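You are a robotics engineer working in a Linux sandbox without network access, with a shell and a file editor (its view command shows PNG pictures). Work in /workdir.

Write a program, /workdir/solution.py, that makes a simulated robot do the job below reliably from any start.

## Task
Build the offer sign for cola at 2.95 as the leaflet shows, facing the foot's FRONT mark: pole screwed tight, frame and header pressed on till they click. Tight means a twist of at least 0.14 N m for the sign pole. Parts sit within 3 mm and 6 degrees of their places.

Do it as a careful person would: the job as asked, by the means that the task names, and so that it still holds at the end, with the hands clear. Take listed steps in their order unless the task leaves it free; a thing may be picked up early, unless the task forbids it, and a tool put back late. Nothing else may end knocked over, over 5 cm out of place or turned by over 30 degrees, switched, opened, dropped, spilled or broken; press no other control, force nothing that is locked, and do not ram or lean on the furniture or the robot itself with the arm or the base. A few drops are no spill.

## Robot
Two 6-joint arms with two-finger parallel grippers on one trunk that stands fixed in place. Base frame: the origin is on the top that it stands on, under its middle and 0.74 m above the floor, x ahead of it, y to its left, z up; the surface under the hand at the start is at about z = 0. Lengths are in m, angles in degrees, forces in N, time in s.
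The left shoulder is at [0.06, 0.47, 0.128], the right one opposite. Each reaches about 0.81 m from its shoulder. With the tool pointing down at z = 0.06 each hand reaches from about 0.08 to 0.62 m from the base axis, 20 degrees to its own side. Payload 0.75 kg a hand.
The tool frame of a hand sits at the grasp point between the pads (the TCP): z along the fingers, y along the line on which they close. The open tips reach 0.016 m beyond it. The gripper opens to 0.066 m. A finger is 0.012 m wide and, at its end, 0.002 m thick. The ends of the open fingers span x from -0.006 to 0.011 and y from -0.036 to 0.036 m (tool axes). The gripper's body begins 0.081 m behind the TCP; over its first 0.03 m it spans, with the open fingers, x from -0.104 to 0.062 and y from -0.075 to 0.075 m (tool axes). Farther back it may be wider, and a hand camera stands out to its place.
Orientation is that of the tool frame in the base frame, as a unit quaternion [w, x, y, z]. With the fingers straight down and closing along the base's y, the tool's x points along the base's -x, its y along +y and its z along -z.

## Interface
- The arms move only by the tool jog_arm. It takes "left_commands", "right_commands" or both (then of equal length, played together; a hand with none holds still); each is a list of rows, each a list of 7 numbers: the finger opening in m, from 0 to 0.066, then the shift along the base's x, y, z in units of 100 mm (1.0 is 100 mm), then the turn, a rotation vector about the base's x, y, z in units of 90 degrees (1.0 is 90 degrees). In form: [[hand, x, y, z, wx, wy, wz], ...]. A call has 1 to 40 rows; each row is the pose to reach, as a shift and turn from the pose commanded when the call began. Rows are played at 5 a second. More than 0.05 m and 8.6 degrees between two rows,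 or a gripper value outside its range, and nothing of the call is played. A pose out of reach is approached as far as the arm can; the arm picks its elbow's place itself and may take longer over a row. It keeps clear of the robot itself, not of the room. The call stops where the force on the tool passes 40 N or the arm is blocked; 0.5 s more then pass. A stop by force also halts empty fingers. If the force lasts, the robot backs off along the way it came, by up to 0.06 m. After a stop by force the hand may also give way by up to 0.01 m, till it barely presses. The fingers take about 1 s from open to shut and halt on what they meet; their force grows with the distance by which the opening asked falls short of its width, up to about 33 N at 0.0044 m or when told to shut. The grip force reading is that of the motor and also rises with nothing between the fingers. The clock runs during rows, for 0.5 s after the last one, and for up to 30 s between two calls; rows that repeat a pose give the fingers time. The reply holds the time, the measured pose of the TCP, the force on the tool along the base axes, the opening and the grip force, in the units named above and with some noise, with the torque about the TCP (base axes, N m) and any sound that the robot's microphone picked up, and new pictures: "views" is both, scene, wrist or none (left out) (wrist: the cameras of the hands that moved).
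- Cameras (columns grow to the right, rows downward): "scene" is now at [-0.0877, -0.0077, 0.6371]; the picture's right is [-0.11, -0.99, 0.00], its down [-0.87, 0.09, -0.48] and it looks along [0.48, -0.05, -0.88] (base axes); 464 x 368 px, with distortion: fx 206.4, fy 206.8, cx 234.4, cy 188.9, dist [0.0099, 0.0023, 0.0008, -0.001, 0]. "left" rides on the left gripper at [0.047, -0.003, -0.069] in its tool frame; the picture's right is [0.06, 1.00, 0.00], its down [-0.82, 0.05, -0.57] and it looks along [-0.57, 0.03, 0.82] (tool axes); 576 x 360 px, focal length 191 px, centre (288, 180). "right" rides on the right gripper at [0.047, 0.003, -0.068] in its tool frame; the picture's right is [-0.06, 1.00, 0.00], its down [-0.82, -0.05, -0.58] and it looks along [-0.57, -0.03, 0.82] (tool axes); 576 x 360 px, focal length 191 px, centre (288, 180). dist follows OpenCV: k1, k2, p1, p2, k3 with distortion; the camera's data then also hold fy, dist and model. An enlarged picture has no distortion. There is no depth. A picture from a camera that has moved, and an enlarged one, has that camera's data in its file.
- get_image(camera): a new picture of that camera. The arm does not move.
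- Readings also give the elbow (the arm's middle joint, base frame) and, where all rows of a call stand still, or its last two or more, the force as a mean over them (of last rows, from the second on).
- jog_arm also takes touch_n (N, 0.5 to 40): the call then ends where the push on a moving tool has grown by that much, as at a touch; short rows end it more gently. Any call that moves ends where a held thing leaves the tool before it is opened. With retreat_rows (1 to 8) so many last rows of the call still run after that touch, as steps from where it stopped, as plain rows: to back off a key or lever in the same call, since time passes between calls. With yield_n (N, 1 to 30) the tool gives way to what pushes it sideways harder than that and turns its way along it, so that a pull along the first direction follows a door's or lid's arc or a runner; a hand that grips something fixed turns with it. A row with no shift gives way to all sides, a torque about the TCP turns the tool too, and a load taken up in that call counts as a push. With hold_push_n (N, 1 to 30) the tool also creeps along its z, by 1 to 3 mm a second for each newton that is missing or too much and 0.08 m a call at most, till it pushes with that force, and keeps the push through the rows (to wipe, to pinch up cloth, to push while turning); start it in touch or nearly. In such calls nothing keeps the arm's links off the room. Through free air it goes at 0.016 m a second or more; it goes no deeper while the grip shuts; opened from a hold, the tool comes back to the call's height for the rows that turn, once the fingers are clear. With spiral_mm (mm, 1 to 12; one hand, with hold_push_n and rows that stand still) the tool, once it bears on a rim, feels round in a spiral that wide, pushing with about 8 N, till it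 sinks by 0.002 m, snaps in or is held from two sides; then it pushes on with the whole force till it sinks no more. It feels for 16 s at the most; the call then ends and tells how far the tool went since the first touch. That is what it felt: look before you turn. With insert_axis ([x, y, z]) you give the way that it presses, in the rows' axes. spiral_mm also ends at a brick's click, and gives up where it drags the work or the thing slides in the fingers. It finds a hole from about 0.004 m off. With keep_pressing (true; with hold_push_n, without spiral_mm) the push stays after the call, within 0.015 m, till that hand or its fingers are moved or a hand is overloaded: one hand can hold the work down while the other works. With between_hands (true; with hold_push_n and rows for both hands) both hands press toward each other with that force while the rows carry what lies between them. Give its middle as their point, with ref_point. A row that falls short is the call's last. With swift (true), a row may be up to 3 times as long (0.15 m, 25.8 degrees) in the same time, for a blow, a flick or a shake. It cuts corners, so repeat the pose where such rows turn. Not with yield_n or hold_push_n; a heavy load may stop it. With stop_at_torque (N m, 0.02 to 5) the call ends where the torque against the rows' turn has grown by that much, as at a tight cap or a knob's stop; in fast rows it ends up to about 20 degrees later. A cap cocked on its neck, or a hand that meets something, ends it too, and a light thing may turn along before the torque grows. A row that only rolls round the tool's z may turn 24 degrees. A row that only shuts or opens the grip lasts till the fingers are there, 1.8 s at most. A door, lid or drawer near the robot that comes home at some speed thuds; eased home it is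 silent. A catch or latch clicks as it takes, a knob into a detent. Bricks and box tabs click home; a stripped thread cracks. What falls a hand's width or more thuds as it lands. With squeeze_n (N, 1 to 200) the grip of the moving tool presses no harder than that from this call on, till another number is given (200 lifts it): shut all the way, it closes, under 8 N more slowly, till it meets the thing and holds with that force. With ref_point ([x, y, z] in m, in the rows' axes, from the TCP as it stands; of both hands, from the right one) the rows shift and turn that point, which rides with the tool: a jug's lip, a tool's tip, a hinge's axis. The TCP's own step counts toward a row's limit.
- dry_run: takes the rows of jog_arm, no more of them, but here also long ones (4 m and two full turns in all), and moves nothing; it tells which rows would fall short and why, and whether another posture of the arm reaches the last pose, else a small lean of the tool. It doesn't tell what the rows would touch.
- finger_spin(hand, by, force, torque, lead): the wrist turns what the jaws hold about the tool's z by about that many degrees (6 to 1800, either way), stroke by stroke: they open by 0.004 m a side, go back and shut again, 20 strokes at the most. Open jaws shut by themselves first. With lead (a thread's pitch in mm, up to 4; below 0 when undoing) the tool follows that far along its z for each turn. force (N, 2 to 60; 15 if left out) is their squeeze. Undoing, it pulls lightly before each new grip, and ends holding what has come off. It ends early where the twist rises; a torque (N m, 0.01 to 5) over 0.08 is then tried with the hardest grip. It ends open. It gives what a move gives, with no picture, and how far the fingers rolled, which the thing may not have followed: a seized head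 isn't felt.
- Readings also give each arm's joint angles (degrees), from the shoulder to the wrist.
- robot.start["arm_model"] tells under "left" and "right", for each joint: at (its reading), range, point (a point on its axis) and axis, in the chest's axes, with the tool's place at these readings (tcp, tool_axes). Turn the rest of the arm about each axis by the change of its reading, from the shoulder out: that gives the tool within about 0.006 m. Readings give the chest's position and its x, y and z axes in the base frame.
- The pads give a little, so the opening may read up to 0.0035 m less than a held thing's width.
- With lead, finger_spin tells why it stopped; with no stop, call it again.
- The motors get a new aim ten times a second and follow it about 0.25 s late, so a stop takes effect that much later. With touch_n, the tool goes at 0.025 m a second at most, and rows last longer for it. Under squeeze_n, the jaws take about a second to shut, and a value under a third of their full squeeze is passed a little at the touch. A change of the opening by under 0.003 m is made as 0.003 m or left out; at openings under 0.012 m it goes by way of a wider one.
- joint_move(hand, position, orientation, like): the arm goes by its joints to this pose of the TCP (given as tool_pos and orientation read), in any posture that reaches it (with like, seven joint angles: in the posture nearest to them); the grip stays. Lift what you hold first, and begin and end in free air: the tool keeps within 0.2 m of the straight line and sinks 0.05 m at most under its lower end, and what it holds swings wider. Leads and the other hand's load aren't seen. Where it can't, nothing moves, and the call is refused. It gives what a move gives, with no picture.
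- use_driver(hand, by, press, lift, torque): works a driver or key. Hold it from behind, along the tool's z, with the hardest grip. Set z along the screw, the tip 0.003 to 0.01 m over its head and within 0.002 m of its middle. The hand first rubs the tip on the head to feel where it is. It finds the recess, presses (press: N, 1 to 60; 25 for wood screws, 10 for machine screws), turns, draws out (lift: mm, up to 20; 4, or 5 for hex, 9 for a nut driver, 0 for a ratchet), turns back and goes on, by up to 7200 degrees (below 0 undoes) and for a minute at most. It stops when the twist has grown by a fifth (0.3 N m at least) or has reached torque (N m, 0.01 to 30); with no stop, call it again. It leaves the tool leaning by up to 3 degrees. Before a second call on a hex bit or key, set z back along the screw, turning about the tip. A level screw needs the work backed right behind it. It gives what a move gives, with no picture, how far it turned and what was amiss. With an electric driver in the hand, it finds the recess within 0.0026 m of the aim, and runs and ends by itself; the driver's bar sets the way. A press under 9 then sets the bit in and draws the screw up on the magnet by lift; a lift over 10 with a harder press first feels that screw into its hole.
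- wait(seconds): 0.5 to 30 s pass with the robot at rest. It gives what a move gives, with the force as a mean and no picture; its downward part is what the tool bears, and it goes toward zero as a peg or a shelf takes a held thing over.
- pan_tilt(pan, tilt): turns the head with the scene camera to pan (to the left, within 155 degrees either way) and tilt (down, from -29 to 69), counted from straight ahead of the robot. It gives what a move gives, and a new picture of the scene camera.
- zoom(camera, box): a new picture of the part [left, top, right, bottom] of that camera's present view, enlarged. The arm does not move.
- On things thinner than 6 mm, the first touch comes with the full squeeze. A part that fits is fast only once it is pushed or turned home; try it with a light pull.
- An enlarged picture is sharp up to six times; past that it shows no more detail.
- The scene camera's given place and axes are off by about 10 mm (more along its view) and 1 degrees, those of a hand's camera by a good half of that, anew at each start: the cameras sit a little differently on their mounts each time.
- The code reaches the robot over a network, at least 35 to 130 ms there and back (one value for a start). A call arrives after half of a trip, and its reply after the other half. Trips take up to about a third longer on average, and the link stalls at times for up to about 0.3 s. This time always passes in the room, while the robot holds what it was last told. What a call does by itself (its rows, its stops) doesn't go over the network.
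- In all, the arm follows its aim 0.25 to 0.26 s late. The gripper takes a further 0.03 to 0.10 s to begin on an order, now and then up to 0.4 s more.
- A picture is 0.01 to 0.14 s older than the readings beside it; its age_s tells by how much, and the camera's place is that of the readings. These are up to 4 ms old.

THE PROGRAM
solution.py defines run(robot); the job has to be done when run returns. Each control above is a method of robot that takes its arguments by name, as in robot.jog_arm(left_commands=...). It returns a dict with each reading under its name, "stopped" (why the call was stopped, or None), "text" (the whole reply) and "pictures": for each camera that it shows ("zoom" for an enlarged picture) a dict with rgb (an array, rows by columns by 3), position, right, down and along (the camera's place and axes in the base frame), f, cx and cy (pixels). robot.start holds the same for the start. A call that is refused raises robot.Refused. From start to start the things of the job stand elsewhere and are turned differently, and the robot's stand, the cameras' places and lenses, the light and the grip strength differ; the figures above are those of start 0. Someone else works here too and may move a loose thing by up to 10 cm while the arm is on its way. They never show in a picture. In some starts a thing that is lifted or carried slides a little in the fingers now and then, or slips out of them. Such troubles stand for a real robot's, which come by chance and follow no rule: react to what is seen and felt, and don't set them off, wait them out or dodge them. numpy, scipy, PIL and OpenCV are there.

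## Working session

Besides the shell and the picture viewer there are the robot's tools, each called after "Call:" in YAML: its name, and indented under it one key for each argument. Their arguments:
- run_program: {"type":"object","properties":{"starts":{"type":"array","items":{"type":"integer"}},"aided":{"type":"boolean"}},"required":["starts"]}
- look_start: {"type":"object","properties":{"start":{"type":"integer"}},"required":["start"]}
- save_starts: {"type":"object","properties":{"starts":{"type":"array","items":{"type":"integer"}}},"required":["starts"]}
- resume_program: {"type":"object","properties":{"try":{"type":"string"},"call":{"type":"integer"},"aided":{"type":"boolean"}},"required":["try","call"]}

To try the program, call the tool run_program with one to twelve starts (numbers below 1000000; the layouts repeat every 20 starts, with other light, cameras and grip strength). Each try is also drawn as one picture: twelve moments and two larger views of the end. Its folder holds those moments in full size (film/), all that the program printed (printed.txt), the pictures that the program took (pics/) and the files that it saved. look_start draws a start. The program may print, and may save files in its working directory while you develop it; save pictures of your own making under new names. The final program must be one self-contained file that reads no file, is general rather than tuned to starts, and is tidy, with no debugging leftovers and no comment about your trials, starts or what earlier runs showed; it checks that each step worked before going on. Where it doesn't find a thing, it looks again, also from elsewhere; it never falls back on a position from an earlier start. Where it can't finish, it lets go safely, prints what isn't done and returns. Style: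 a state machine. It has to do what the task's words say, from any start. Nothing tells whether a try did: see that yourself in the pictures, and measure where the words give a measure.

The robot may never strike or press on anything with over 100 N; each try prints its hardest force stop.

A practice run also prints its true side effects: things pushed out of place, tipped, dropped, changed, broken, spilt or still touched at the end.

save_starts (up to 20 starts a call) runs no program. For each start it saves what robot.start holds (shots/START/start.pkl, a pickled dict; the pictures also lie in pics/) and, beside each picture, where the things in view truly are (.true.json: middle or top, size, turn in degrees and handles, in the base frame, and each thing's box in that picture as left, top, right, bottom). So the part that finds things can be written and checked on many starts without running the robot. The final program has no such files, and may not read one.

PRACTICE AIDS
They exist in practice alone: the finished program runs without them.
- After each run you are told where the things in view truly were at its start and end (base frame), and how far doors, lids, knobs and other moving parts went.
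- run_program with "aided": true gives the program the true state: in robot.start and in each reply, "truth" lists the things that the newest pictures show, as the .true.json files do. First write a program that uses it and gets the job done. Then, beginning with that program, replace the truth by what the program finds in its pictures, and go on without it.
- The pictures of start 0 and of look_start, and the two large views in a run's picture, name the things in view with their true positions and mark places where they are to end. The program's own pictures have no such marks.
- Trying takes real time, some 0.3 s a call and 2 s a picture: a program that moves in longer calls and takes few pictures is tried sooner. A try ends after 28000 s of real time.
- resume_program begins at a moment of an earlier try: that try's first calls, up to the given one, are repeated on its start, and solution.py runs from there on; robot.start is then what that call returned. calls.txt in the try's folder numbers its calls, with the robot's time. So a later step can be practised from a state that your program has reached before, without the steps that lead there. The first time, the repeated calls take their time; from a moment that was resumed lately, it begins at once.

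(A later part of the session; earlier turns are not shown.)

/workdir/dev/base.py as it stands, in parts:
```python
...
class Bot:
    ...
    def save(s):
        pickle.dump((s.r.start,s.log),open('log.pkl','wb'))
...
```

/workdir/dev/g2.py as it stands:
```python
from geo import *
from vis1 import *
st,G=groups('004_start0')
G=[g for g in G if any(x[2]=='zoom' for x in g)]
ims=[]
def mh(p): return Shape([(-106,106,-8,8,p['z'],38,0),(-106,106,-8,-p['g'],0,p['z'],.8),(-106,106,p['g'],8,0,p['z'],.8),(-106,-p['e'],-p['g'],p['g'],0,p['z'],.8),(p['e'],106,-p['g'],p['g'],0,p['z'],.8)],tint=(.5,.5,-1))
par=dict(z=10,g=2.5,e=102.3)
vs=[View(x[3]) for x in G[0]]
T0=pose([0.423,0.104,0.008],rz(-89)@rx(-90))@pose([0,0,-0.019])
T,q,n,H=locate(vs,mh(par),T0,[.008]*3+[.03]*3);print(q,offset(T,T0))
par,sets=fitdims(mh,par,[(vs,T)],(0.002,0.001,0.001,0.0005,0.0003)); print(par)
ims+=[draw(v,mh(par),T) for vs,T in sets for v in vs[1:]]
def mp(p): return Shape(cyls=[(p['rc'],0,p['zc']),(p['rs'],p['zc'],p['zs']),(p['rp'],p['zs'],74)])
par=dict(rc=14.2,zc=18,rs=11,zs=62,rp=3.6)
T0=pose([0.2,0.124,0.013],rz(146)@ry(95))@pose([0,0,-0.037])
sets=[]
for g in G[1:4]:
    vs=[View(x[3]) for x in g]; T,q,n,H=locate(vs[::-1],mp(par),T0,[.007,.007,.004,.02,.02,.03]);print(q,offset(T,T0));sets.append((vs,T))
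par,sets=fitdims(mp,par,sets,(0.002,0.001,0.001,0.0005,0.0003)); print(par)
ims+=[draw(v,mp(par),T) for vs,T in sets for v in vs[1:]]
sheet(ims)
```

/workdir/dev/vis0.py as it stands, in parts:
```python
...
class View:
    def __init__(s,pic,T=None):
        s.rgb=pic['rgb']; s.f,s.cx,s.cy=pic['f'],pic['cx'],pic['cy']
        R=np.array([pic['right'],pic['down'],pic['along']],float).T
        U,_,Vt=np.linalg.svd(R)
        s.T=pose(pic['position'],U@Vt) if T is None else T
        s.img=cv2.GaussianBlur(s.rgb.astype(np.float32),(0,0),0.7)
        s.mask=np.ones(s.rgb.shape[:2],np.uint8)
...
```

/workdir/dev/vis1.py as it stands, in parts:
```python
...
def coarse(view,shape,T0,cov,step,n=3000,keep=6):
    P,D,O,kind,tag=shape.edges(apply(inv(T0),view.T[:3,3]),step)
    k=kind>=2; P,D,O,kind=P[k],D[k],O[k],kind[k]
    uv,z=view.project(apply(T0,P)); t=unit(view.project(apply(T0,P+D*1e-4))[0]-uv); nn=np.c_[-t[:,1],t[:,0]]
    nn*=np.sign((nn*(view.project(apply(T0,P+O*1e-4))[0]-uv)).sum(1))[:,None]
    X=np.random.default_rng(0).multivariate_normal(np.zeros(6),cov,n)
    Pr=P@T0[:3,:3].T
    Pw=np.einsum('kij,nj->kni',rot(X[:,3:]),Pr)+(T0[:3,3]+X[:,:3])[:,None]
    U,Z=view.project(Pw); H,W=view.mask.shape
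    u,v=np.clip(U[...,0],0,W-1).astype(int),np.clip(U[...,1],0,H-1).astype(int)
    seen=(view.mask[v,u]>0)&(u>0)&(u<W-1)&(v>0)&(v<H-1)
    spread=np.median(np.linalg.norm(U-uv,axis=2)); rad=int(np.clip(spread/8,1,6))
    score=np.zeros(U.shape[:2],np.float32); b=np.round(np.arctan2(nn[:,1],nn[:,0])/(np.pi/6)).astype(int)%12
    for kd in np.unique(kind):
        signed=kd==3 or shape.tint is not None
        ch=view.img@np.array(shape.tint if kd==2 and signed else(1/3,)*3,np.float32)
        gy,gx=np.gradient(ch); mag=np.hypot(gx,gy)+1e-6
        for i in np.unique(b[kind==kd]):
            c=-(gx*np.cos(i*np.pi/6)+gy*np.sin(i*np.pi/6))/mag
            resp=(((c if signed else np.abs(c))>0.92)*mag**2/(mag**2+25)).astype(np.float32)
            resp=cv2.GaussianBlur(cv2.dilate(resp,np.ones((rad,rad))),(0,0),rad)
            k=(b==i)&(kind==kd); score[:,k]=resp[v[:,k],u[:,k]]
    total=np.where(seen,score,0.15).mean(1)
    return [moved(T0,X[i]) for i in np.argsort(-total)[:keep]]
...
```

```bash
cd /workdir; cat > /tmp/a.py <<'E'
import json,numpy as np
for n in range(20):
    T={t['name']:t for t in json.load(open(f'shots/{n}/pics/000_scene.true.json'))['things']}
    def d(k):
        if k not in T: return '   none   '
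        c=T[k]['centre']; return '%.2f/%.2f%s'%(np.hypot(c[0]-.06,c[1]-.47),np.hypot(c[0]-.06,c[1]+.47),'L' if T[k]['tilt']>30 else ' ')
    f=T['sign foot'];l=T['leaflet']
    print(n,'foot',f['centre'][:2],f['yaw'],d('sign foot'),'pole',d('sign pole'),'frame',d('price frame'),'head',d('sign header'),'hold',d('tile holder'),'leaf',l['centre'][:2],l['yaw'])
E
python3 /tmp/a.py; cat dev/g2.py dev/g3.py | grep -n "Shape" ; ls runs/003_start2/film runs/002_start0/pics | head -50
```

```text
0 foot [0.262, -0.074] 81.0 0.58/0.44  pole 0.37/0.61L frame 0.40/0.70L head 0.52/0.68L hold 0.80/0.25  leaf [0.615, -0.093] -96.0
1 foot [0.175, 0.051] 173.0 0.43/0.53  pole 0.30/0.66L frame 0.30/0.74  head 0.36/0.81  hold 0.65/0.34  leaf [0.527, -0.028] -84.0
2 foot [0.125, 0.043] 82.0 0.43/0.52  pole 0.29/0.68L frame 0.29/0.74  head 0.38/0.78  hold 0.76/0.29  leaf [0.54, 0.053] -91.0
3 foot [0.263, -0.104] -92.0 0.61/0.42  pole 0.52/0.43L frame 0.39/0.66  head 0.48/0.70L hold 0.85/0.31  leaf [0.595, -0.153] -90.0
4 foot [0.222, 0.062] -104.0 0.44/0.56  pole 0.28/0.70L frame 0.31/0.79  head 0.37/0.83  hold 0.71/0.30  leaf [0.567, 0.152] -97.0
5 foot [0.357, 0.014] -72.0 0.54/0.57  pole 0.44/0.71L frame 0.29/0.75  head 0.34/0.88  hold 0.75/0.38  leaf [0.666, -0.049] -98.0
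6:def mh(p): return Shape([(-106,106,-8,8,p['z'],38,0),(-106,106,-8,-p['g'],0,p['z'],.8),(-106,106,p['g'],8,0,p['z'],.8),(-106,-p['e'],-p['g'],p['g'],0,p['z'],.8),(p['e'],106,-p['g'],p['g'],0,p['z'],.8)],tint=(.5,.5,-1))
13:def mp(p): return Shape(cyls=[(p['rc'],0,p['zc']),(p['rs'],p['zc'],p['zs']),(p['rp'],p['zs'],74)])
runs/002_start0/pics:
000_left.json
000_left.png
000_right.json
000_right.png
000_scene.json
000_scene.png
001_zoom.json
001_zoom.png
002_zoom.json
002_zoom.png
003_zoom.json
003_zoom.png
004_zoom.json
004_zoom.png
005_zoom.json
005_zoom.png
006_zoom.json
006_zoom.png
007_zoom.json
007_zoom.png
008_zoom.json
008_zoom.png

runs/003_start2/film:
00_0s.png
01_0s.png
02_0s.png
03_5s.png
04_5s.png
05_5s.png
06_5s.png
07_5s.png
08_5s.png
09_9s.png
10_9s.png
11_9s.pngTraceback (most recent call last):
  File "/tmp/a.py", line 7, in <module>
    f=T['sign foot'];l=T['leaflet']
                       ~^^^^^^^^^^^
KeyError: 'leaflet'
```

```bash
cd /workdir; sed -i "s/l=T\['leaflet'\]/l=T.get('leaflet',{'centre':[0,0],'yaw':0})/" /tmp/a.py; python3 /tmp/a.py | tail -14
```

```text
6 foot [0.19, -0.124] -175.0 0.61/0.37  pole 0.45/0.52L frame 0.42/0.71  head 0.59/0.68L hold 0.86/0.24  leaf [0, 0] 0
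7 foot [0.322, -0.061] 36.0 0.59/0.49  pole 0.41/0.57L frame 0.38/0.72  head 0.46/0.74L hold 0.82/0.38  leaf [0.654, -0.041] -91.0
8 foot [0.232, -0.095] 167.0 0.59/0.41  pole 0.44/0.53L frame 0.46/0.63  head 0.55/0.67L hold 0.89/0.30  leaf [0, 0] 0
9 foot [0.197, 0.038] -38.0 0.45/0.53  pole 0.23/0.71L frame 0.30/0.81  head 0.38/0.77  hold 0.72/0.31  leaf [0.499, 0.119] -92.0
10 foot [0.17, -0.027] 57.0 0.51/0.46  pole 0.32/0.63L frame 0.27/0.67L head 0.24/0.77  hold 0.74/0.20  leaf [0, 0] 0
11 foot [0.322, -0.021] -115.0 0.56/0.52  pole 0.40/0.65L frame 0.28/0.78L head 0.45/0.77  hold 0.80/0.33  leaf [0.604, -0.091] -90.0
12 foot [0.181, -0.011] -36.0 0.50/0.47  pole 0.35/0.59L frame 0.32/0.71L head 0.36/0.76  hold 0.72/0.23  leaf [0.496, -0.012] -97.0
13 foot [0.263, 0.002] -63.0 0.51/0.51  pole 0.39/0.57  frame 0.24/0.77  head 0.37/0.75  hold 0.75/0.32  leaf [0.574, -0.053] -101.0
14 foot [0.215, 0.029] -169.0 0.47/0.52  pole 0.33/0.69L frame 0.21/0.86L head 0.36/0.80  hold 0.70/0.30  leaf [0.498, 0.02] -89.0
15 foot [0.213, 0.031] 69.0 0.46/0.52  pole 0.30/0.66L frame 0.23/0.83  head 0.35/0.83L hold 0.70/0.35  leaf [0.55, -0.048] -81.0
16 foot [0.192, 0.052] 172.0 0.44/0.54  pole 0.27/0.69  frame 0.32/0.75L head 0.39/0.82L hold 0.67/0.31  leaf [0.582, 0.145] -93.0
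17 foot [0.264, -0.149] -12.0 0.65/0.38  pole 0.41/0.56L frame 0.37/0.69  head 0.52/0.65  hold 0.86/0.26  leaf [0, 0] 0
18 foot [0.159, 0.061] -104.0 0.42/0.54  pole 0.26/0.68L frame 0.20/0.83  head 0.37/0.70  hold 0.64/0.36  leaf [0.532, -0.06] -91.0
19 foot [0.314, -0.011] 15.0 0.54/0.52  pole 0.37/0.58L frame 0.26/0.71L head 0.42/0.73L hold 0.79/0.37  leaf [0.59, 0.077] -94.0
```

```bash
mkdir -p /workdir/src; cd /workdir/src
cat > a_geom.py <<'E'
import itertools

import cv2
import numpy as np
from scipy.spatial.transform import Rotation

MM = 0.001
DEG = np.pi / 180
HANDS = ("left", "right")
OTHER = {"left": "right", "right": "left"}
DOWN = np.diag([-1.0, 1.0, -1.0])


# ---------------------------------------------------------------- geometry

def unit(v):
    v = np.asarray(v, float)
    return v / np.maximum(np.linalg.norm(v, axis=-1, keepdims=True), 1e-12)


def rot(v):
    return Rotation.from_rotvec(v).as_matrix()


def rotvec(R):
    return Rotation.from_matrix(R).as_rotvec()


def turn(axis, angle):
    """Rotation matrices about one coordinate axis; angle in radians, one or many."""
    c, s = np.cos(angle), np.sin(angle)
    i, j = (axis + 1) % 3, (axis + 2) % 3
    R = np.zeros(np.shape(angle) + (3, 3))
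    R[..., axis, axis] = 1
    R[..., i, i], R[..., j, j], R[..., j, i], R[..., i, j] = c, c, s, -s
    return R


def rx(degrees):
    return turn(0, degrees * DEG)


def ry(degrees):
    return turn(1, degrees * DEG)


def rz(degrees):
    return turn(2, degrees * DEG)


def pose(p=(0, 0, 0), R=np.eye(3)):
    T = np.eye(4)
    T[:3, :3], T[:3, 3] = R, p
    return T


def at(x=0, y=0, z=0, R=np.eye(3)):
    """A pose given in millimetres."""
    return pose(np.array([x, y, z]) * MM, R)


def inv(T):
    return pose(-T[:3, :3].T @ T[:3, 3], T[:3, :3].T)


def apply(T, points):
    """Points carried by one pose, or by each of many."""
    return np.asarray(points) @ np.swapaxes(T[..., :3, :3], -1, -2) + (T[:3, 3] if T.ndim == 2 else T[:, None, :3, 3])


def offset(T, origin):
    """Shift and rotation vector, in the parent's axes, that take origin to T."""
    return np.r_[T[:3, 3] - origin[:3, 3], rotvec(T[:3, :3] @ origin[:3, :3].T)]


def moved(T, step):
    return pose(T[:3, 3] + step[:3], rot(step[3:]) @ T[:3, :3])


def between(A, B, shift=0.01, angle=3 * DEG):
    """Poses on the straight way from A (left out) to B."""
    step = offset(B, A)
    n = int(max(1, np.ceil(np.linalg.norm(step[:3]) / shift), np.ceil(np.linalg.norm(step[3:]) / angle)))
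    return [moved(A, step * (i + 1) / n) for i in range(n)]


def yaw_of(T):
    return np.arctan2(T[1, 0], T[0, 0]) / DEG


def spread(x, y, z, wx, wy, wz):
    """Standard deviations of a pose, given in millimetres and degrees."""
    return np.array([x * MM, y * MM, z * MM, wx * DEG, wy * DEG, wz * DEG])
E
cat > b_shapes.py <<'E'


# ---------------------------------------------------------------- models of the parts

CREASE, STEP, OUTLINE, MARK = range(4)
DARK = (-1 / 3, -1 / 3, -1 / 3)


class Shape:
    """A solid of boxes (x0 x1 y0 y1 z0 z1 rounding) and upright cylinders (r z0 z1), in mm.

    Wires are further edges (from, to, outward, kind). The tint is the colour direction in
    which the part differs from its background. The hull is what collisions are tested on.
    """

    def __init__(self, boxes=(), cylinders=(), wires=(), tint=None, hull=None):
        boxes = np.array(boxes, float).reshape(-1, 7) * MM
        self.lo, self.hi, self.rounding = boxes[:, 0:6:2], boxes[:, 1:6:2], boxes[:, 6]
        self.cylinders = np.array(cylinders, float).reshape(-1, 3) * MM
        self.wires, self.tint, self.samples = wires, tint, {}
        posts = [(-r, r, -r, r, z0, z1) for r, z0, z1 in self.cylinders]
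        hull = [*boxes[:, :6], *posts] if hull is None else np.array(hull) * MM
        self.hull = np.reshape(hull, (-1, 3, 2))
        self.corners = np.array([c for box in self.hull for c in itertools.product(*box)])

    def first_hit(self, eye, points):
        """Where the rays from the eye (0) through the points (1) first meet the solid."""
        rays = points - eye
        rays = np.where(np.abs(rays) < 1e-9, 1e-9, rays)
        spans = []
        for lo, hi, r in zip(self.lo, self.hi, self.rounding):
            a, b = (lo + 0.3 * r - eye) / rays, (hi - 0.3 * r - eye) / rays
            spans.append((np.minimum(a, b).max(1), np.maximum(a, b).min(1)))
        for r, z0, z1 in self.cylinders + np.array([-0.1, 0.1, -0.1]) * MM:
            square, along = (rays[:, :2] ** 2).sum(1), rays[:, :2] @ eye[:2]
            root = np.sqrt(np.maximum(along ** 2 - square * (eye[:2] @ eye[:2] - r * r), 0))
            a, b = (z0 - eye[2]) / rays[:, 2], (z1 - eye[2]) / rays[:, 2]
            spans.append((np.maximum((-along - root) / square, np.minimum(a, b)),
                          np.minimum((-along + root) / square, np.maximum(a, b))))
        hit = np.full(len(points), np.inf)
        for enter, leave in spans:
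            hit = np.where((enter < leave) & (enter > 0), np.minimum(hit, enter), hit)
        return hit

    def ridges(self, step):
        """Points on the edges where two faces meet: place, direction, both normals, rounding."""
        if step not in self.samples:
            rows, axes = [np.zeros((0, 13))], np.eye(3)
            for lo, hi, r in zip(self.lo, self.hi, self.rounding):
                for a, si, sj in itertools.product(range(3), (-1, 1), (-1, 1)):
                    n1, n2, length = si * axes[(a + 1) % 3], sj * axes[(a + 2) % 3], hi[a] - lo[a] - 2 * r
                    middle = (lo + hi) / 2 + (n1 + n2) * ((hi - lo) / 2 - r)
                    rows.append([[*(middle + axes[a] * length * (f - 0.5)), *axes[a], *n1, *n2, r]
                                 for f in fractions(length / step)])
            for r, z0, z1 in self.cylinders:
                angles = 2 * np.pi * fractions(max(12, 2 * np.pi * r / step))
                rows.append([[r * c, r * s, z, -s, c, 0, c, s, 0, 0, 0, up, 0]
                             for c, s in zip(np.cos(angles), np.sin(angles)) for z, up in ((z0, -1), (z1, 1))])
            self.samples[step] = np.split(np.vstack(rows), [3, 6, 9, 12], axis=1)
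        return self.samples[step]

    def edges(self, eye, step):
        """The edge points that the eye sees: place, direction, outward direction and kind."""
        points, along, n1, n2, r = self.ridges(step)
        sight = unit(eye - points)
        faces = ((sight * n1).sum(1) > 0).astype(int) + ((sight * n2).sum(1) > 0)
        out = unit(np.cross(along, sight))
        out *= np.sign((out * (n1 + n2)).sum(1))[:, None]
        points = points + r * np.where(faces[:, None] == 2, unit(n1 + n2), out)
        found = [[a[faces > 0] for a in (points, along, out, np.where(faces == 2, CREASE, STEP))]]
        lines = [(np.array(a) * MM, np.array(b) * MM, o, kind) for a, b, o, kind in self.wires]
        for (r, z0, z1), side in itertools.product(self.cylinders, (-1, 1)):
            if np.hypot(*eye[:2]) > r:
                o = turn(2, np.arctan2(eye[1], eye[0]) + side * np.arccos(r / np.hypot(*eye[:2])))[:, 0]
                lines.append((o * r + [0, 0, z0], o * r + [0, 0, z1], o, STEP))
        for a, b, o, kind in lines:
            f = fractions(max(2, np.linalg.norm(b - a) / step))[:, None]
            found.append([a + f * (b - a), unit(b - a) + 0 * f, unit(o) + 0 * f, np.full(len(f), kind)])
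        points, along, out, kind = (np.concatenate(a) for a in zip(*found))
        seen = self.first_hit(eye, points) > 1 - 0.8 * MM / np.linalg.norm(points - eye, axis=1)
        points, along, out, kind = (a[seen] for a in (points, along, out, kind))
        free = np.isinf(self.first_hit(eye, points + out * 0.8 * MM))
        return points, along, out, np.where((kind == STEP) & free, OUTLINE, kind)


def fractions(count):
    count = max(1, round(count))
    return (np.arange(count) + 0.5) / count


def label(x, y0, y1, z):
    """The four edges of a bright label on a dark top."""
    return [((-x, y0, z), (x, y0, z), (0, -1, 0), MARK), ((-x, y1, z), (x, y1, z), (0, 1, 0), MARK),
            ((-x, y0, z), (-x, y1, z), (-1, 0, 0), MARK), ((x, y0, z), (x, y1, z), (1, 0, 0), MARK)]


def fingers(width):
    """The outline of both fingertips as the hand's own camera sees it, in the tool frame."""
    wires = []
    for side in (-1, 1):
        for a, b, out in (((7, 0, 16), (-1.4, 0, 16), (0, -1, 0.5)),
                          ((7.8 + 0.6, 2.7, 13), (7.8 + 4.3, 11.1, -6), (1, 1, 1)),
                          ((-2.2 - 1.4, 0.35, 12), (-2.2 - 12.4, 3.4, -19), (-1, -1, 0))):
            a, b = ((np.array(p) + [0, width / MM / 2, 0]) * [1, side, 1] for p in (a, b))
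            wires.append((a, b, np.array(out) * [1, side, 1], OUTLINE))
    return Shape(wires=wires, tint=DARK)


# Parts have x along their length, their front toward -y, and their origin under their middle.
WEBS = ((-102, -93.9), (-26.7, -21.7), (11.5, 22.5), (55.7, 60.7), (93.9, 102))
POSTS = ((-101.5, -94.5, -2, 2, 62, 85), (94.5, 101.5, -2, 2, 62, 85))
FOOT = Shape([(-80, 80, -50, 50, 0, 12, 2.8)], [(16.6, 12, 16), (3.75, 16, 28.4)],
             label(30.35, -44.5, -28.05, 12.3), DARK)
POLE = Shape(cylinders=[(14.5, 0, 18), (11, 18, 62), (3.6, 62, 74)])
FRAME = Shape([(-102, 102, -12, 12, 0, 18, 0), (-102, 102, 2.5, 6, 18, 62, 0.8), *[(*p, 0.8) for p in POSTS],
               *[(a, b, -2.4, 2.5, 18, 62, 0.8) for a, b in WEBS],
               *[(max(a - 2.7, -102), min(b + 2.7, 102), -5.6, -2.4, 18, 62, 0.8) for a, b in WEBS]],
              tint=(1, -0.5, -0.5), hull=[(-102, 102, -12, 12, 0, 18), (-102, 102, -6, 6, 18, 62), *POSTS])
HEADER = Shape([(-106, 106, -8, 8, 0, 38, 0)], tint=(0.5, 0.5, -1))
WIDE_TILE = Shape([(-33, 33, -2, 2, 0, 66, 0)])
NARROW_TILE = Shape([(-16, 16, -2, 2, 0, 66, 0)])
HOLDER = Shape([(-85, 85, -75, 75, 0, 22, 0)], tint=(0.7, 0.1, -0.8))
E
cat > c_vision.py <<'E'


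# ---------------------------------------------------------------- fitting models to pictures

def read_camera(picture):
    U, _, Vt = np.linalg.svd(np.array([picture["right"], picture["down"], picture["along"]], float).T)
    return pose(picture["position"], U @ Vt)


class View:
    """A picture without distortion, with its camera's pose and the things that block its sight."""

    def __init__(self, picture, T, blockers=()):
        self.rgb, self.T, self.blockers = picture["rgb"], T, blockers
        self.f, self.centre = picture["f"], np.array([picture["cx"], picture["cy"]]) - 0.5
        self.image = cv2.GaussianBlur(self.rgb.astype(np.float32), (0, 0), 0.7)
        self.mask = np.zeros(self.rgb.shape[:2], np.uint8)
        self.mask[4:-4, 4:-4] = 1

    def project(self, points):
        Q = (points - self.T[:3, 3]) @ self.T[:3, :3]
        return Q[..., :2] / np.maximum(Q[..., 2:], 1e-3) * self.f + self.centre, Q[..., 2]

    def shows(self, uv):
        height, width = self.mask.shape
        return self.mask[np.clip(uv[..., 1], 0, height - 1).astype(int), np.clip(uv[..., 0], 0, width - 1).astype(int)] > 0

    def cover(self, points):
        """Leaves out the part of the picture that these points enclose."""
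        hull = cv2.convexHull(np.clip(self.project(points)[0], -1e4, 1e4).astype(np.int32))
        cv2.fillConvexPoly(self.mask, hull, 0)

    def outline(self, shape, T, step):
        """The shape's visible edge points: place, pixel, depth, outward normal, foreshortening, kind."""
        eye = self.T[:3, 3]
        points, along, out, kind = shape.edges(apply(inv(T), eye), step)
        uv, depth = self.project(apply(T, points))
        tangent, outward = (self.project(apply(T, points + d * 1e-4))[0] - uv for d in (along, out))
        length = np.linalg.norm(tangent, axis=1) * np.maximum(depth, 1e-3) / (1e-4 * self.f)
        normal = unit(tangent[:, ::-1] * [-1, 1])
        normal *= np.sign((normal * outward).sum(1))[:, None]
        seen = (depth > 0.02) & (length > 0.1) & self.shows(uv)
        for other, U in self.blockers:
            U = inv(U)
            seen[seen] = other.first_hit(apply(U, eye), apply(U @ T, points[seen])) > 0.995
        return [a[seen] for a in (points, uv, depth, normal, np.minimum(length, 1), kind)]


def measure(view, shape, T, reach, step):
    """For each model edge point, how far off the nearest strong edge of the picture lies.

    Rows: the derivative by the pose (6), the distance and the search width in pixels,
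    pixels per metre, the edge's strength (0 to 1) and its kind.
    """
    points, uv, depth, normal, length, kind = view.outline(shape, T, step)
    if not len(points):
        return np.zeros((0, 11))
    width = np.maximum(reach * view.f / depth, 1.5)
    half = int(min(2 * width.max() + 3, 60))
    s, profile = np.arange(-half, half + 1), 0
    for aside in (-1.5, 0, 1.5):
        grid = (uv[:, None] + s[:, None] * normal[:, None] + aside * normal[:, None, ::-1] * [-1, 1]).astype(np.float32)
        profile = profile + cv2.remap(view.image, grid, None, cv2.INTER_LINEAR, borderMode=cv2.BORDER_REPLICATE) / 3
    slope = np.gradient(profile, axis=1)
    edge = np.linalg.norm(slope, axis=2) / np.sqrt(3)
    if shape.tint is not None:
        edge[kind == OUTLINE] = np.maximum(-slope[kind == OUTLINE] @ shape.tint, 0)
    edge[kind == MARK] = np.maximum(-slope[kind == MARK].mean(2), 0)
    peak = edge[:, 1:-1] * (edge[:, 1:-1] >= edge[:, :-2]) * (edge[:, 1:-1] > edge[:, 2:])
    row, best = np.arange(len(peak)), (peak * np.exp(-0.5 * (s[1:-1] / width[:, None]) ** 2)).argmax(1)
    a, b, c = (edge[row, best + i] for i in range(3))
    distance = s[best + 1] + np.clip(0.5 * (a - c) / np.minimum(a - 2 * b + c, -1e-6), -0.5, 0.5)
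    strength = peak[row, best] ** 2 / (peak[row, best] ** 2 + 16) * length
    gradient = np.c_[normal, -(normal * (uv - view.centre)).sum(1) / view.f] * (view.f / depth[:, None]) @ view.T[:3, :3].T
    lever = np.cross(points @ T[:3, :3].T, gradient)
    return np.c_[gradient, lever, distance, width, view.f / depth, strength, kind]


class Fit:
    """A shape's pose fitted to pictures under a prior, with its information and its quality."""

    def __init__(self, views, shape, T, expected, prior, reaches, step):
        self.T, self.quality, self.information = T, 0.0, np.zeros((6, 6))
        for reach in reaches:
            rows = np.vstack([measure(view, shape, self.T, reach, step) for view in views])
            J, (distance, width, scale, strength, kind) = rows[:, :6], rows[:, 6:].T
            if (kind >= OUTLINE).sum() < 6:
                self.quality = 0.0
                return
            weight = strength * np.where(kind >= OUTLINE, 1, 0.3) / (1 + (0.3 * width) ** 2 + (0.2 * MM * scale) ** 2)
            pull, x = prior @ offset(self.T, expected), np.zeros(6)
            for softness in (1.2, 1.2, 0.6, 0.6, 0.6, 0.6, 0.6):
                w = weight / (1 + ((distance - J @ x) / (softness * width)) ** 2) ** 2
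                self.information = J.T @ (J * w[:, None])
                x = np.linalg.solve(self.information + prior, J.T @ (w * distance) - pull)
            self.T = moved(self.T, x)
            match = strength / (1 + ((distance - J @ x) / (0.6 * width)) ** 4)
            self.quality = match[kind >= OUTLINE].mean()


def guesses(view, shape, T, covariance, step, count=3000, keep=6):
    """Of many poses drawn round T, those whose outline lies best on the picture's edges."""
    points, uv, _, normal, _, kind = view.outline(shape, T, step)
    points, uv, normal, kind = (a[kind >= OUTLINE] for a in (points, uv, normal, kind))
    if len(points) < 6:
        return [T]
    steps = np.random.default_rng(0).multivariate_normal(np.zeros(6), covariance, count)
    pixels = view.project(np.einsum("kij,nj->kni", rot(steps[:, 3:]), points @ T[:3, :3].T)
                          + (T[:3, 3] + steps[:, :3])[:, None])[0]
    u, v = (np.clip(pixels[..., i], 0, view.mask.shape[1 - i] - 1).astype(int) for i in (0, 1))
    blur = int(np.clip(np.median(np.linalg.norm(pixels - uv, axis=2)) / 8, 1, 6))
    sector = np.round(np.arctan2(normal[:, 1], normal[:, 0]) / (30 * DEG))
    score = np.zeros(u.shape, np.float32)
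    for k in np.unique(kind):
        tint = shape.tint if k == OUTLINE else -np.array(DARK)
        gy, gx = np.gradient(view.image @ np.float32(DARK if tint is None else tint))
        size = np.hypot(gx, gy) + 1e-6
        for i in np.unique(sector[kind == k]):
            cosine = -(gx * np.cos(i * 30 * DEG) + gy * np.sin(i * 30 * DEG)) / size
            response = np.float32(((np.abs(cosine) if tint is None else cosine) > 0.92) * size ** 2 / (size ** 2 + 25))
            response = cv2.GaussianBlur(cv2.dilate(response, np.ones((blur, blur))), (0, 0), blur)
            chosen = (sector == i) & (kind == k)
            score[:, chosen] = response[v[:, chosen], u[:, chosen]]
    total = np.where(view.mask[v, u] > 0, score, 0.15).mean(1)
    return [T] + [moved(T, steps[i]) for i in np.argsort(-total)[:keep]]


def locate(views, shape, expected, covariance):
    """Finds a shape near its expected pose; the first view shows the most of it."""
    step = 2 * MM if len(shape.hull) and np.ptp(shape.corners, axis=0).max() > 0.1 else MM
    prior = np.linalg.inv(covariance)
    rough = [Fit(views[:1], shape, T, expected, prior, np.array([4, 3, 2, 1]) * MM, 2 * step)
             for T in guesses(views[0], shape, expected, covariance, 2 * step)]
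    best = max(rough, key=lambda fit: fit.quality - 0.004 * offset(fit.T, expected) @ prior @ offset(fit.T, expected))
    return Fit(views, shape, best.T, expected, prior, np.array([1.5, 1, 0.7, 0.5, 0.3]) * MM, step)
E
cat > d_arm.py <<'E'


# ---------------------------------------------------------------- the arms

SHOULDER = {"left": np.array([0.06, 0.47, 0.128]), "right": np.array([0.06, -0.47, 0.128])}
UPPER_ARM, FOREARM, HAND_LENGTH = np.array([0.06, 0, 0.3]), 0.3, 0.2
JOINT_RANGE = np.array([[-170, -100, 6, -170, 8, -168], [170, 68, 172, 170, 122, 168]]) * DEG


def links(hand, q):
    """Elbow, wrist and tool pose at joint angles q (one set or many)."""
    q = np.asarray(q)
    R = turn(2, q[..., 0]) @ turn(1, q[..., 1])
    elbow = SHOULDER[hand] + R @ UPPER_ARM
    R = R @ turn(1, q[..., 2])
    wrist = elbow + FOREARM * R[..., 2]
    T = np.zeros(q.shape[:-1] + (4, 4))
    T[..., :3, :3] = R @ turn(2, q[..., 3]) @ turn(1, q[..., 4]) @ turn(2, q[..., 5])
    T[..., :3, 3], T[..., 3, 3] = wrist + HAND_LENGTH * T[..., :3, 2], 1
    return elbow, wrist, T


def tool_at(hand, q):
    return links(hand, q)[2]


def joints_for(hand, T):
    """Joint angles for tool poses (one or many); a pose out of reach gives a stretched arm."""
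    T = np.asarray(T)
    w = T[..., :3, 3] - HAND_LENGTH * T[..., :3, 2] - SHOULDER[hand]
    upper, bend = np.linalg.norm(UPPER_ARM), np.arctan2(UPPER_ARM[0], UPPER_ARM[2])
    d, lean = np.linalg.norm(w, axis=-1), np.arctan2(np.hypot(w[..., 0], w[..., 1]), w[..., 2])
    first = lean - np.arccos(np.clip((upper ** 2 + d * d - FOREARM ** 2) / (2 * upper * d), -1, 1))
    second = lean + np.arccos(np.clip((FOREARM ** 2 + d * d - upper ** 2) / (2 * FOREARM * d), -1, 1))
    swing = np.arctan2(w[..., 1], w[..., 0])
    M = np.swapaxes(turn(2, swing) @ turn(1, second), -1, -2) @ T[..., :3, :3]
    return np.stack([swing, first - bend, second - first + bend, np.arctan2(M[..., 1, 2], M[..., 0, 2]),
                     np.arccos(np.clip(M[..., 2, 2], -1, 1)), np.arctan2(M[..., 2, 1], -M[..., 2, 0])], axis=-1)


def ease(q):
    """How far, in degrees, the joints stay inside their ranges and short of a stretched arm."""
    return np.minimum(np.minimum(q - JOINT_RANGE[0], JOINT_RANGE[1] - q).min(-1), q[..., 2] - 26 * DEG) / DEG
E
cat > e_world.py <<'E'


# ---------------------------------------------------------------- what the robot knows

class Thing:
    def __init__(self, shape, parent, reference, index):
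        self.shape, self.parent, self.reference, self.index = shape, parent, reference, index


class World:
    """A Kalman filter over the joints' zero errors, the cameras' mounts and the poses of the things.

    A thing's pose counts from its parent: the base (None), a hand or another thing.
    """

    def __init__(self):
        self.x, self.P, self.things, self.joints = np.zeros(0), np.zeros((0, 0)), {}, {}
        self.zero = {hand: self.grow(np.array([0.8, 0.8, 0.8, 2.5, 2.5, 3]) * DEG) for hand in HANDS}
        self.mount = {hand: self.grow(spread(5, 5, 5, 0.6, 0.6, 0.6)) for hand in HANDS}
        self.mount["scene"] = self.grow(spread(8, 8, 12, 1, 1, 1))

    def grow(self, sigma):
        self.x, self.P = np.r_[self.x, np.zeros(6)], np.pad(self.P, (0, 6))
        index = np.arange(len(self.x) - 6, len(self.x))
        self.P[index, index] = sigma ** 2
        return index

    def put(self, name, shape, parent, T, sigma):
        """Sets a thing down at T in its parent's frame, forgetting where it was."""
        index = self.things[name].index if name in self.things else self.grow(sigma)
        self.x[index], self.P[index], self.P[:, index] = 0, 0, 0
        self.P[index, index] = sigma ** 2
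        self.things[name] = Thing(shape, parent, T, index)

    def doubt(self, name, sigma):
        index = self.things[name].index
        self.P[index, index] += sigma ** 2

    def relative(self, name, x=None):
        thing = self.things[name]
        return moved(thing.reference, (self.x if x is None else x)[thing.index])

    def place(self, name, x=None):
        """The true pose of a thing or of a hand's tool in the base frame."""
        x = self.x if x is None else x
        if name is None:
            return np.eye(4)
        if name in HANDS:
            return tool_at(name, self.joints[name] + x[self.zero[name]])
        return self.place(self.things[name].parent, x) @ self.relative(name, x)

    def lineage(self, name):
        """The name and all that it rides on."""
        if name is None:
            return []
        return [name] + ([] if name in HANDS else self.lineage(self.things[name].parent))

    def camera(self, camera, nominal, x=None):
        """A camera's true pose, from its nominal one in the tool frame (scene: in the base frame)."""
        error = moved(np.eye(4), (self.x if x is None else x)[self.mount[camera]])
        return self.place(camera if camera in HANDS else None, x) @ nominal @ error

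    def observe(self, name, camera, nominal, slack, search):
        """Lets search(expected, covariance) fit the thing as this camera sees it, and learns from that.

        Gives the thing's pose as it appears to this camera, or None.
        """
        expected, eye = self.place(name), self.camera(camera, nominal)
        J = np.zeros((6, len(self.x)))
        blocks = [self.zero[n] if n in HANDS else self.things[n].index for n in self.lineage(name)]
        for i in np.unique(np.r_[(*blocks, self.mount[camera], self.zero.get(camera, []))]).astype(int):
            x = self.x + 1e-6 * (np.arange(len(self.x)) == i)
            J[:, i] = offset(eye @ inv(self.camera(camera, nominal, x)) @ self.place(name, x), expected) / 1e-6
        covariance = J @ self.P @ J.T + np.diag(slack ** 2)
        fit = search(expected, covariance)
        if fit is None:
            return None
        prior = np.linalg.inv(covariance)
        gain = self.P @ J.T @ prior
        self.x = self.x + gain @ offset(fit.T, expected)
        self.P = self.P - gain @ (covariance - np.linalg.inv(prior + fit.information)) @ gain.T
        self.P = (self.P + self.P.T) / 2
        return self.camera(camera, nominal) @ inv(eye) @ fit.T
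E
python3 - <<'E'
import pickle
st,log=pickle.load(open('/workdir/runs/009_start13/log.pkl','rb'))
for i in (0,1,2): print(log[i][0],{k:v for k,v in log[i][2].items() if k not in('pictures',)})
print(st.keys(), st['pictures']['scene'].keys())
E
```

```text
jog_arm {'stopped': None, 'text': "t: 2.7\nleft_tool_pos: [0.399, 0.47, 0.1654]\nleft_orientation: [0.003, -0.499, 0.866, -0.001]\nleft_force: [2.1, 0.6, 0.9]\nleft_torque: [0.03, 0.12, -0.02]\nleft_width: 0.0659\nleft_finger_force: 0.0\nleft_joint angles: [0.0, -2.7, 0.0, 105.3, 0.0, 77.1, 59.8]\nleft_elbow: [0.1051, 0.4699, 0.4309]\nright_tool_pos: [0.3103, -0.1674, 0.2536]\nright_orientation: [-0.005, -0.003, 1.0, -0.005]\nright_force: [0.1, -0.3, -1.2]\nright_torque: [0.03, -0.06, -0.02]\nright_width: 0.0659\nright_finger_force: 0.0\nright_joint angles: [50.3, 7.4, 0.0, 75.8, 0.2, 97.6, 50.0]\nright_elbow: [0.1221, -0.395, 0.4181]\nleft joints allow a turn about the tool's z of: [230.0, -110.0]\nchest position: [-0.0, 0.0001, 0.128]\nchest axes: [[1.0, 0.0, 0.0], [0.0, 1.0, 0.0], [0.0, 0.0, 1.0]]\nhead pan, tilt: [2.4, 67.3]", 't': 2.7, 'left_tool_pos': [0.399, 0.47, 0.1654], 'left_orientation': [0.003, -0.499, 0.866, -0.001], 'left_force': [2.1, 0.6, 0.9], 'left_torque': [0.03, 0.12, -0.02], 'left_width': 0.0659, 'left_finger_force': 0.0, 'left_joint angles': [0.0, -2.7, 0.0, 105.3, 0.0, 77.1, 59.8], 'left_elbow': [0.1051, 0.4699, 0.4309], 'right_tool_pos': [0.3103, -0.1674, 0.2536], 'right_orientation': [-0.005, -0.003, 1.0, -0.005], 'right_force': [0.1, -0.3, -1.2], 'right_torque': [0.03, -0.06, -0.02], 'right_width': 0.0659, 'right_finger_force': 0.0, 'right_joint angles': [50.3, 7.4, 0.0, 75.8, 0.2, 97.6, 50.0], 'right_elbow': [0.1221, -0.395, 0.4181], "left joints allow a turn about the tool's z of": [230.0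, -110.0], 'chest position': [-0.0, 0.0001, 0.128], 'chest axes': [[1.0, 0.0, 0.0], [0.0, 1.0, 0.0], [0.0, 0.0, 1.0]], 'head pan, tilt': [2.4, 67.3]}
jog_arm {'stopped': None, 'text': "t: 3.9\nleft_tool_pos: [0.3987, 0.4696, 0.1647]\nleft_orientation: [0.003, -0.498, 0.867, -0.002]\nleft_force: [2.8, -0.6, 1.4]\nleft_mean force: [2.62, 0.19, 1.09]\nleft_torque: [-0.04, 0.1, 0.01]\nleft_width: 0.0659\nleft_finger_force: 0.1\nleft_joint angles: [0.0, -2.7, 0.0, 105.4, 0.0, 77.0, 59.8]\nleft_elbow: [0.1051, 0.4699, 0.4309]\nright_tool_pos: [0.3103, -0.1674, 0.2536]\nright_orientation: [-0.005, -0.003, 1.0, -0.005]\nright_force: [-0.9, 0.6, -1.3]\nright_mean force: [-0.37, -0.16, -0.26]\nright_torque: [-0.03, -0.02, -0.01]\nright_width: 0.0659\nright_finger_force: 0.1\nright_joint angles: [50.3, 7.4, 0.0, 75.8, 0.2, 97.6, 50.0]\nright_elbow: [0.1221, -0.395, 0.4181]\nleft joints allow a turn about the tool's z of: [230.0, -110.0]\nchest position: [-0.0, 0.0001, 0.128]\nchest axes: [[1.0, 0.0, 0.0], [0.0, 1.0, 0.0], [0.0, 0.0, 1.0]]\nhead pan, tilt: [2.4, 67.3]", 't': 3.9, 'left_tool_pos': [0.3987, 0.4696, 0.1647], 'left_orientation': [0.003, -0.498, 0.867, -0.002], 'left_force': [2.8, -0.6, 1.4], 'left_mean force': [2.62, 0.19, 1.09], 'left_torque': [-0.04, 0.1, 0.01], 'left_width': 0.0659, 'left_finger_force': 0.1, 'left_joint angles': [0.0, -2.7, 0.0, 105.4, 0.0, 77.0, 59.8], 'left_elbow': [0.1051, 0.4699, 0.4309], 'right_tool_pos': [0.3103, -0.1674, 0.2536], 'right_orientation': [-0.005, -0.003, 1.0, -0.005], 'right_force': [-0.9, 0.6, -1.3], 'right_mean force': [-0.37, -0.16, -0.26], 'right_torque': [-0.03, -0.02, -0.01], 'right_width': 0.0659, 'right_finger_force': 0.1, 'right_joint angles': [50.3, 7.4, 0.0, 75.8, 0.2, 97.6, 50.0], 'right_elbow': [0.1221, -0.395, 0.4181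], "left joints allow a turn about the tool's z of": [230.0, -110.0], 'chest position': [-0.0, 0.0001, 0.128], 'chest axes': [[1.0, 0.0, 0.0], [0.0, 1.0, 0.0], [0.0, 0.0, 1.0]], 'head pan, tilt': [2.4, 67.3]}
zoom {'stopped': None, 'text': '2.40 times; it has an f, cx and cy of its own', '2.40 times; it has an f, cx and cy of its own': ''}
dict_keys(['stopped', 'text', 't', 'left_tool_pos', 'left_orientation', 'left_force', 'left_torque', 'left_width', 'left_finger_force', 'left_joint angles', 'left_elbow', 'right_tool_pos', 'right_orientation', 'right_force', 'right_torque', 'right_width', 'right_finger_force', 'right_joint angles', 'right_elbow', 'chest position', 'chest axes', 'head pan, tilt', 'pictures', 'arm_model']) dict_keys(['position', 'right', 'down', 'along', 'f', 'cx', 'cy', 'fy', 'dist', 'model', 'age_s', 'rgb'])
```

```bash
cd /workdir; cat > dev/lib.py <<'E'
import glob,pickle,sys,time
for f in sorted(glob.glob('/workdir/src/[a-y]_*.py')): exec(compile(open(f).read(),f,'exec'))
from PIL import Image
np.set_printoptions(precision=3,suppress=True,linewidth=200)
def q2R(q): return Rotation.from_quat([*q[1:],q[0]]).as_matrix()
def sheet(ims,cols=3,out='/workdir/pics/m.png'):
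    h=max(i.shape[0] for i in ims);w=max(i.shape[1] for i in ims)
    W=np.zeros((h*((len(ims)+cols-1)//cols),w*cols,3),np.uint8)
    for k,i in enumerate(ims): W[k//cols*h:k//cols*h+i.shape[0],k%cols*w:k%cols*w+i.shape[1]]=i
    Image.fromarray(W).save(out)
def gam(im,g=0.6): return (255*(im/255.)**g).astype(np.uint8)
E
cat > /tmp/a.py <<'E'
exec(open('/workdir/dev/lib.py').read())
st,log=pickle.load(open('/workdir/runs/004_start0/log.pkl','rb'))
ims=[]
for i in (29,33):
    name,k,r,last,dt=log[i-1];p=r['pictures']['zoom'];v=View(p,read_camera(p));T=pose(last['left_tool_pos'],q2R(last['left_orientation']))
    im=cv2.resize(gam(p['rgb'],.5),None,fx=1.5,fy=1.5)
    u=lambda P:tuple(((v.project(apply(T,np.array(P)*MM))[0]+.5)*1.5).astype(int))
    ax=0 if i==29 else 1
    for z in range(20,-221,-20):
        for a in range(-120,121,20):
            P=[0,0,z];P[ax]=a;cv2.circle(im,u(P),2 if a%100 or z%100 else 4,(0,255,0) if a>=0 else (255,0,0),-1)
    ims.append(im)
sheet(ims,2)
E
python3 /tmp/a.py
```

```text
(no output)
```

View /workdir/pics/m.png

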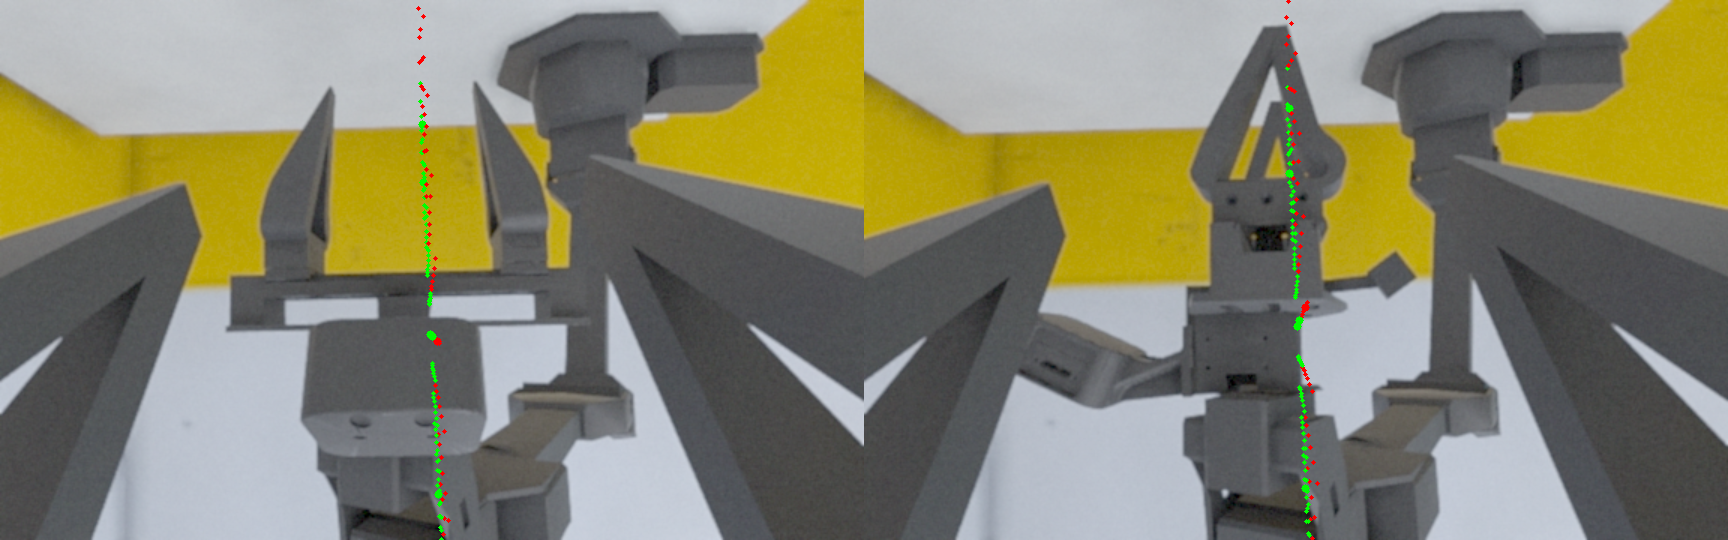

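```bash
cd /workdir; sed -i 's/ax=0 if i==29 else 1/ax=1 if i==29 else 0/' /tmp/a.py; python3 /tmp/a.py
```

```text
(no output)
```

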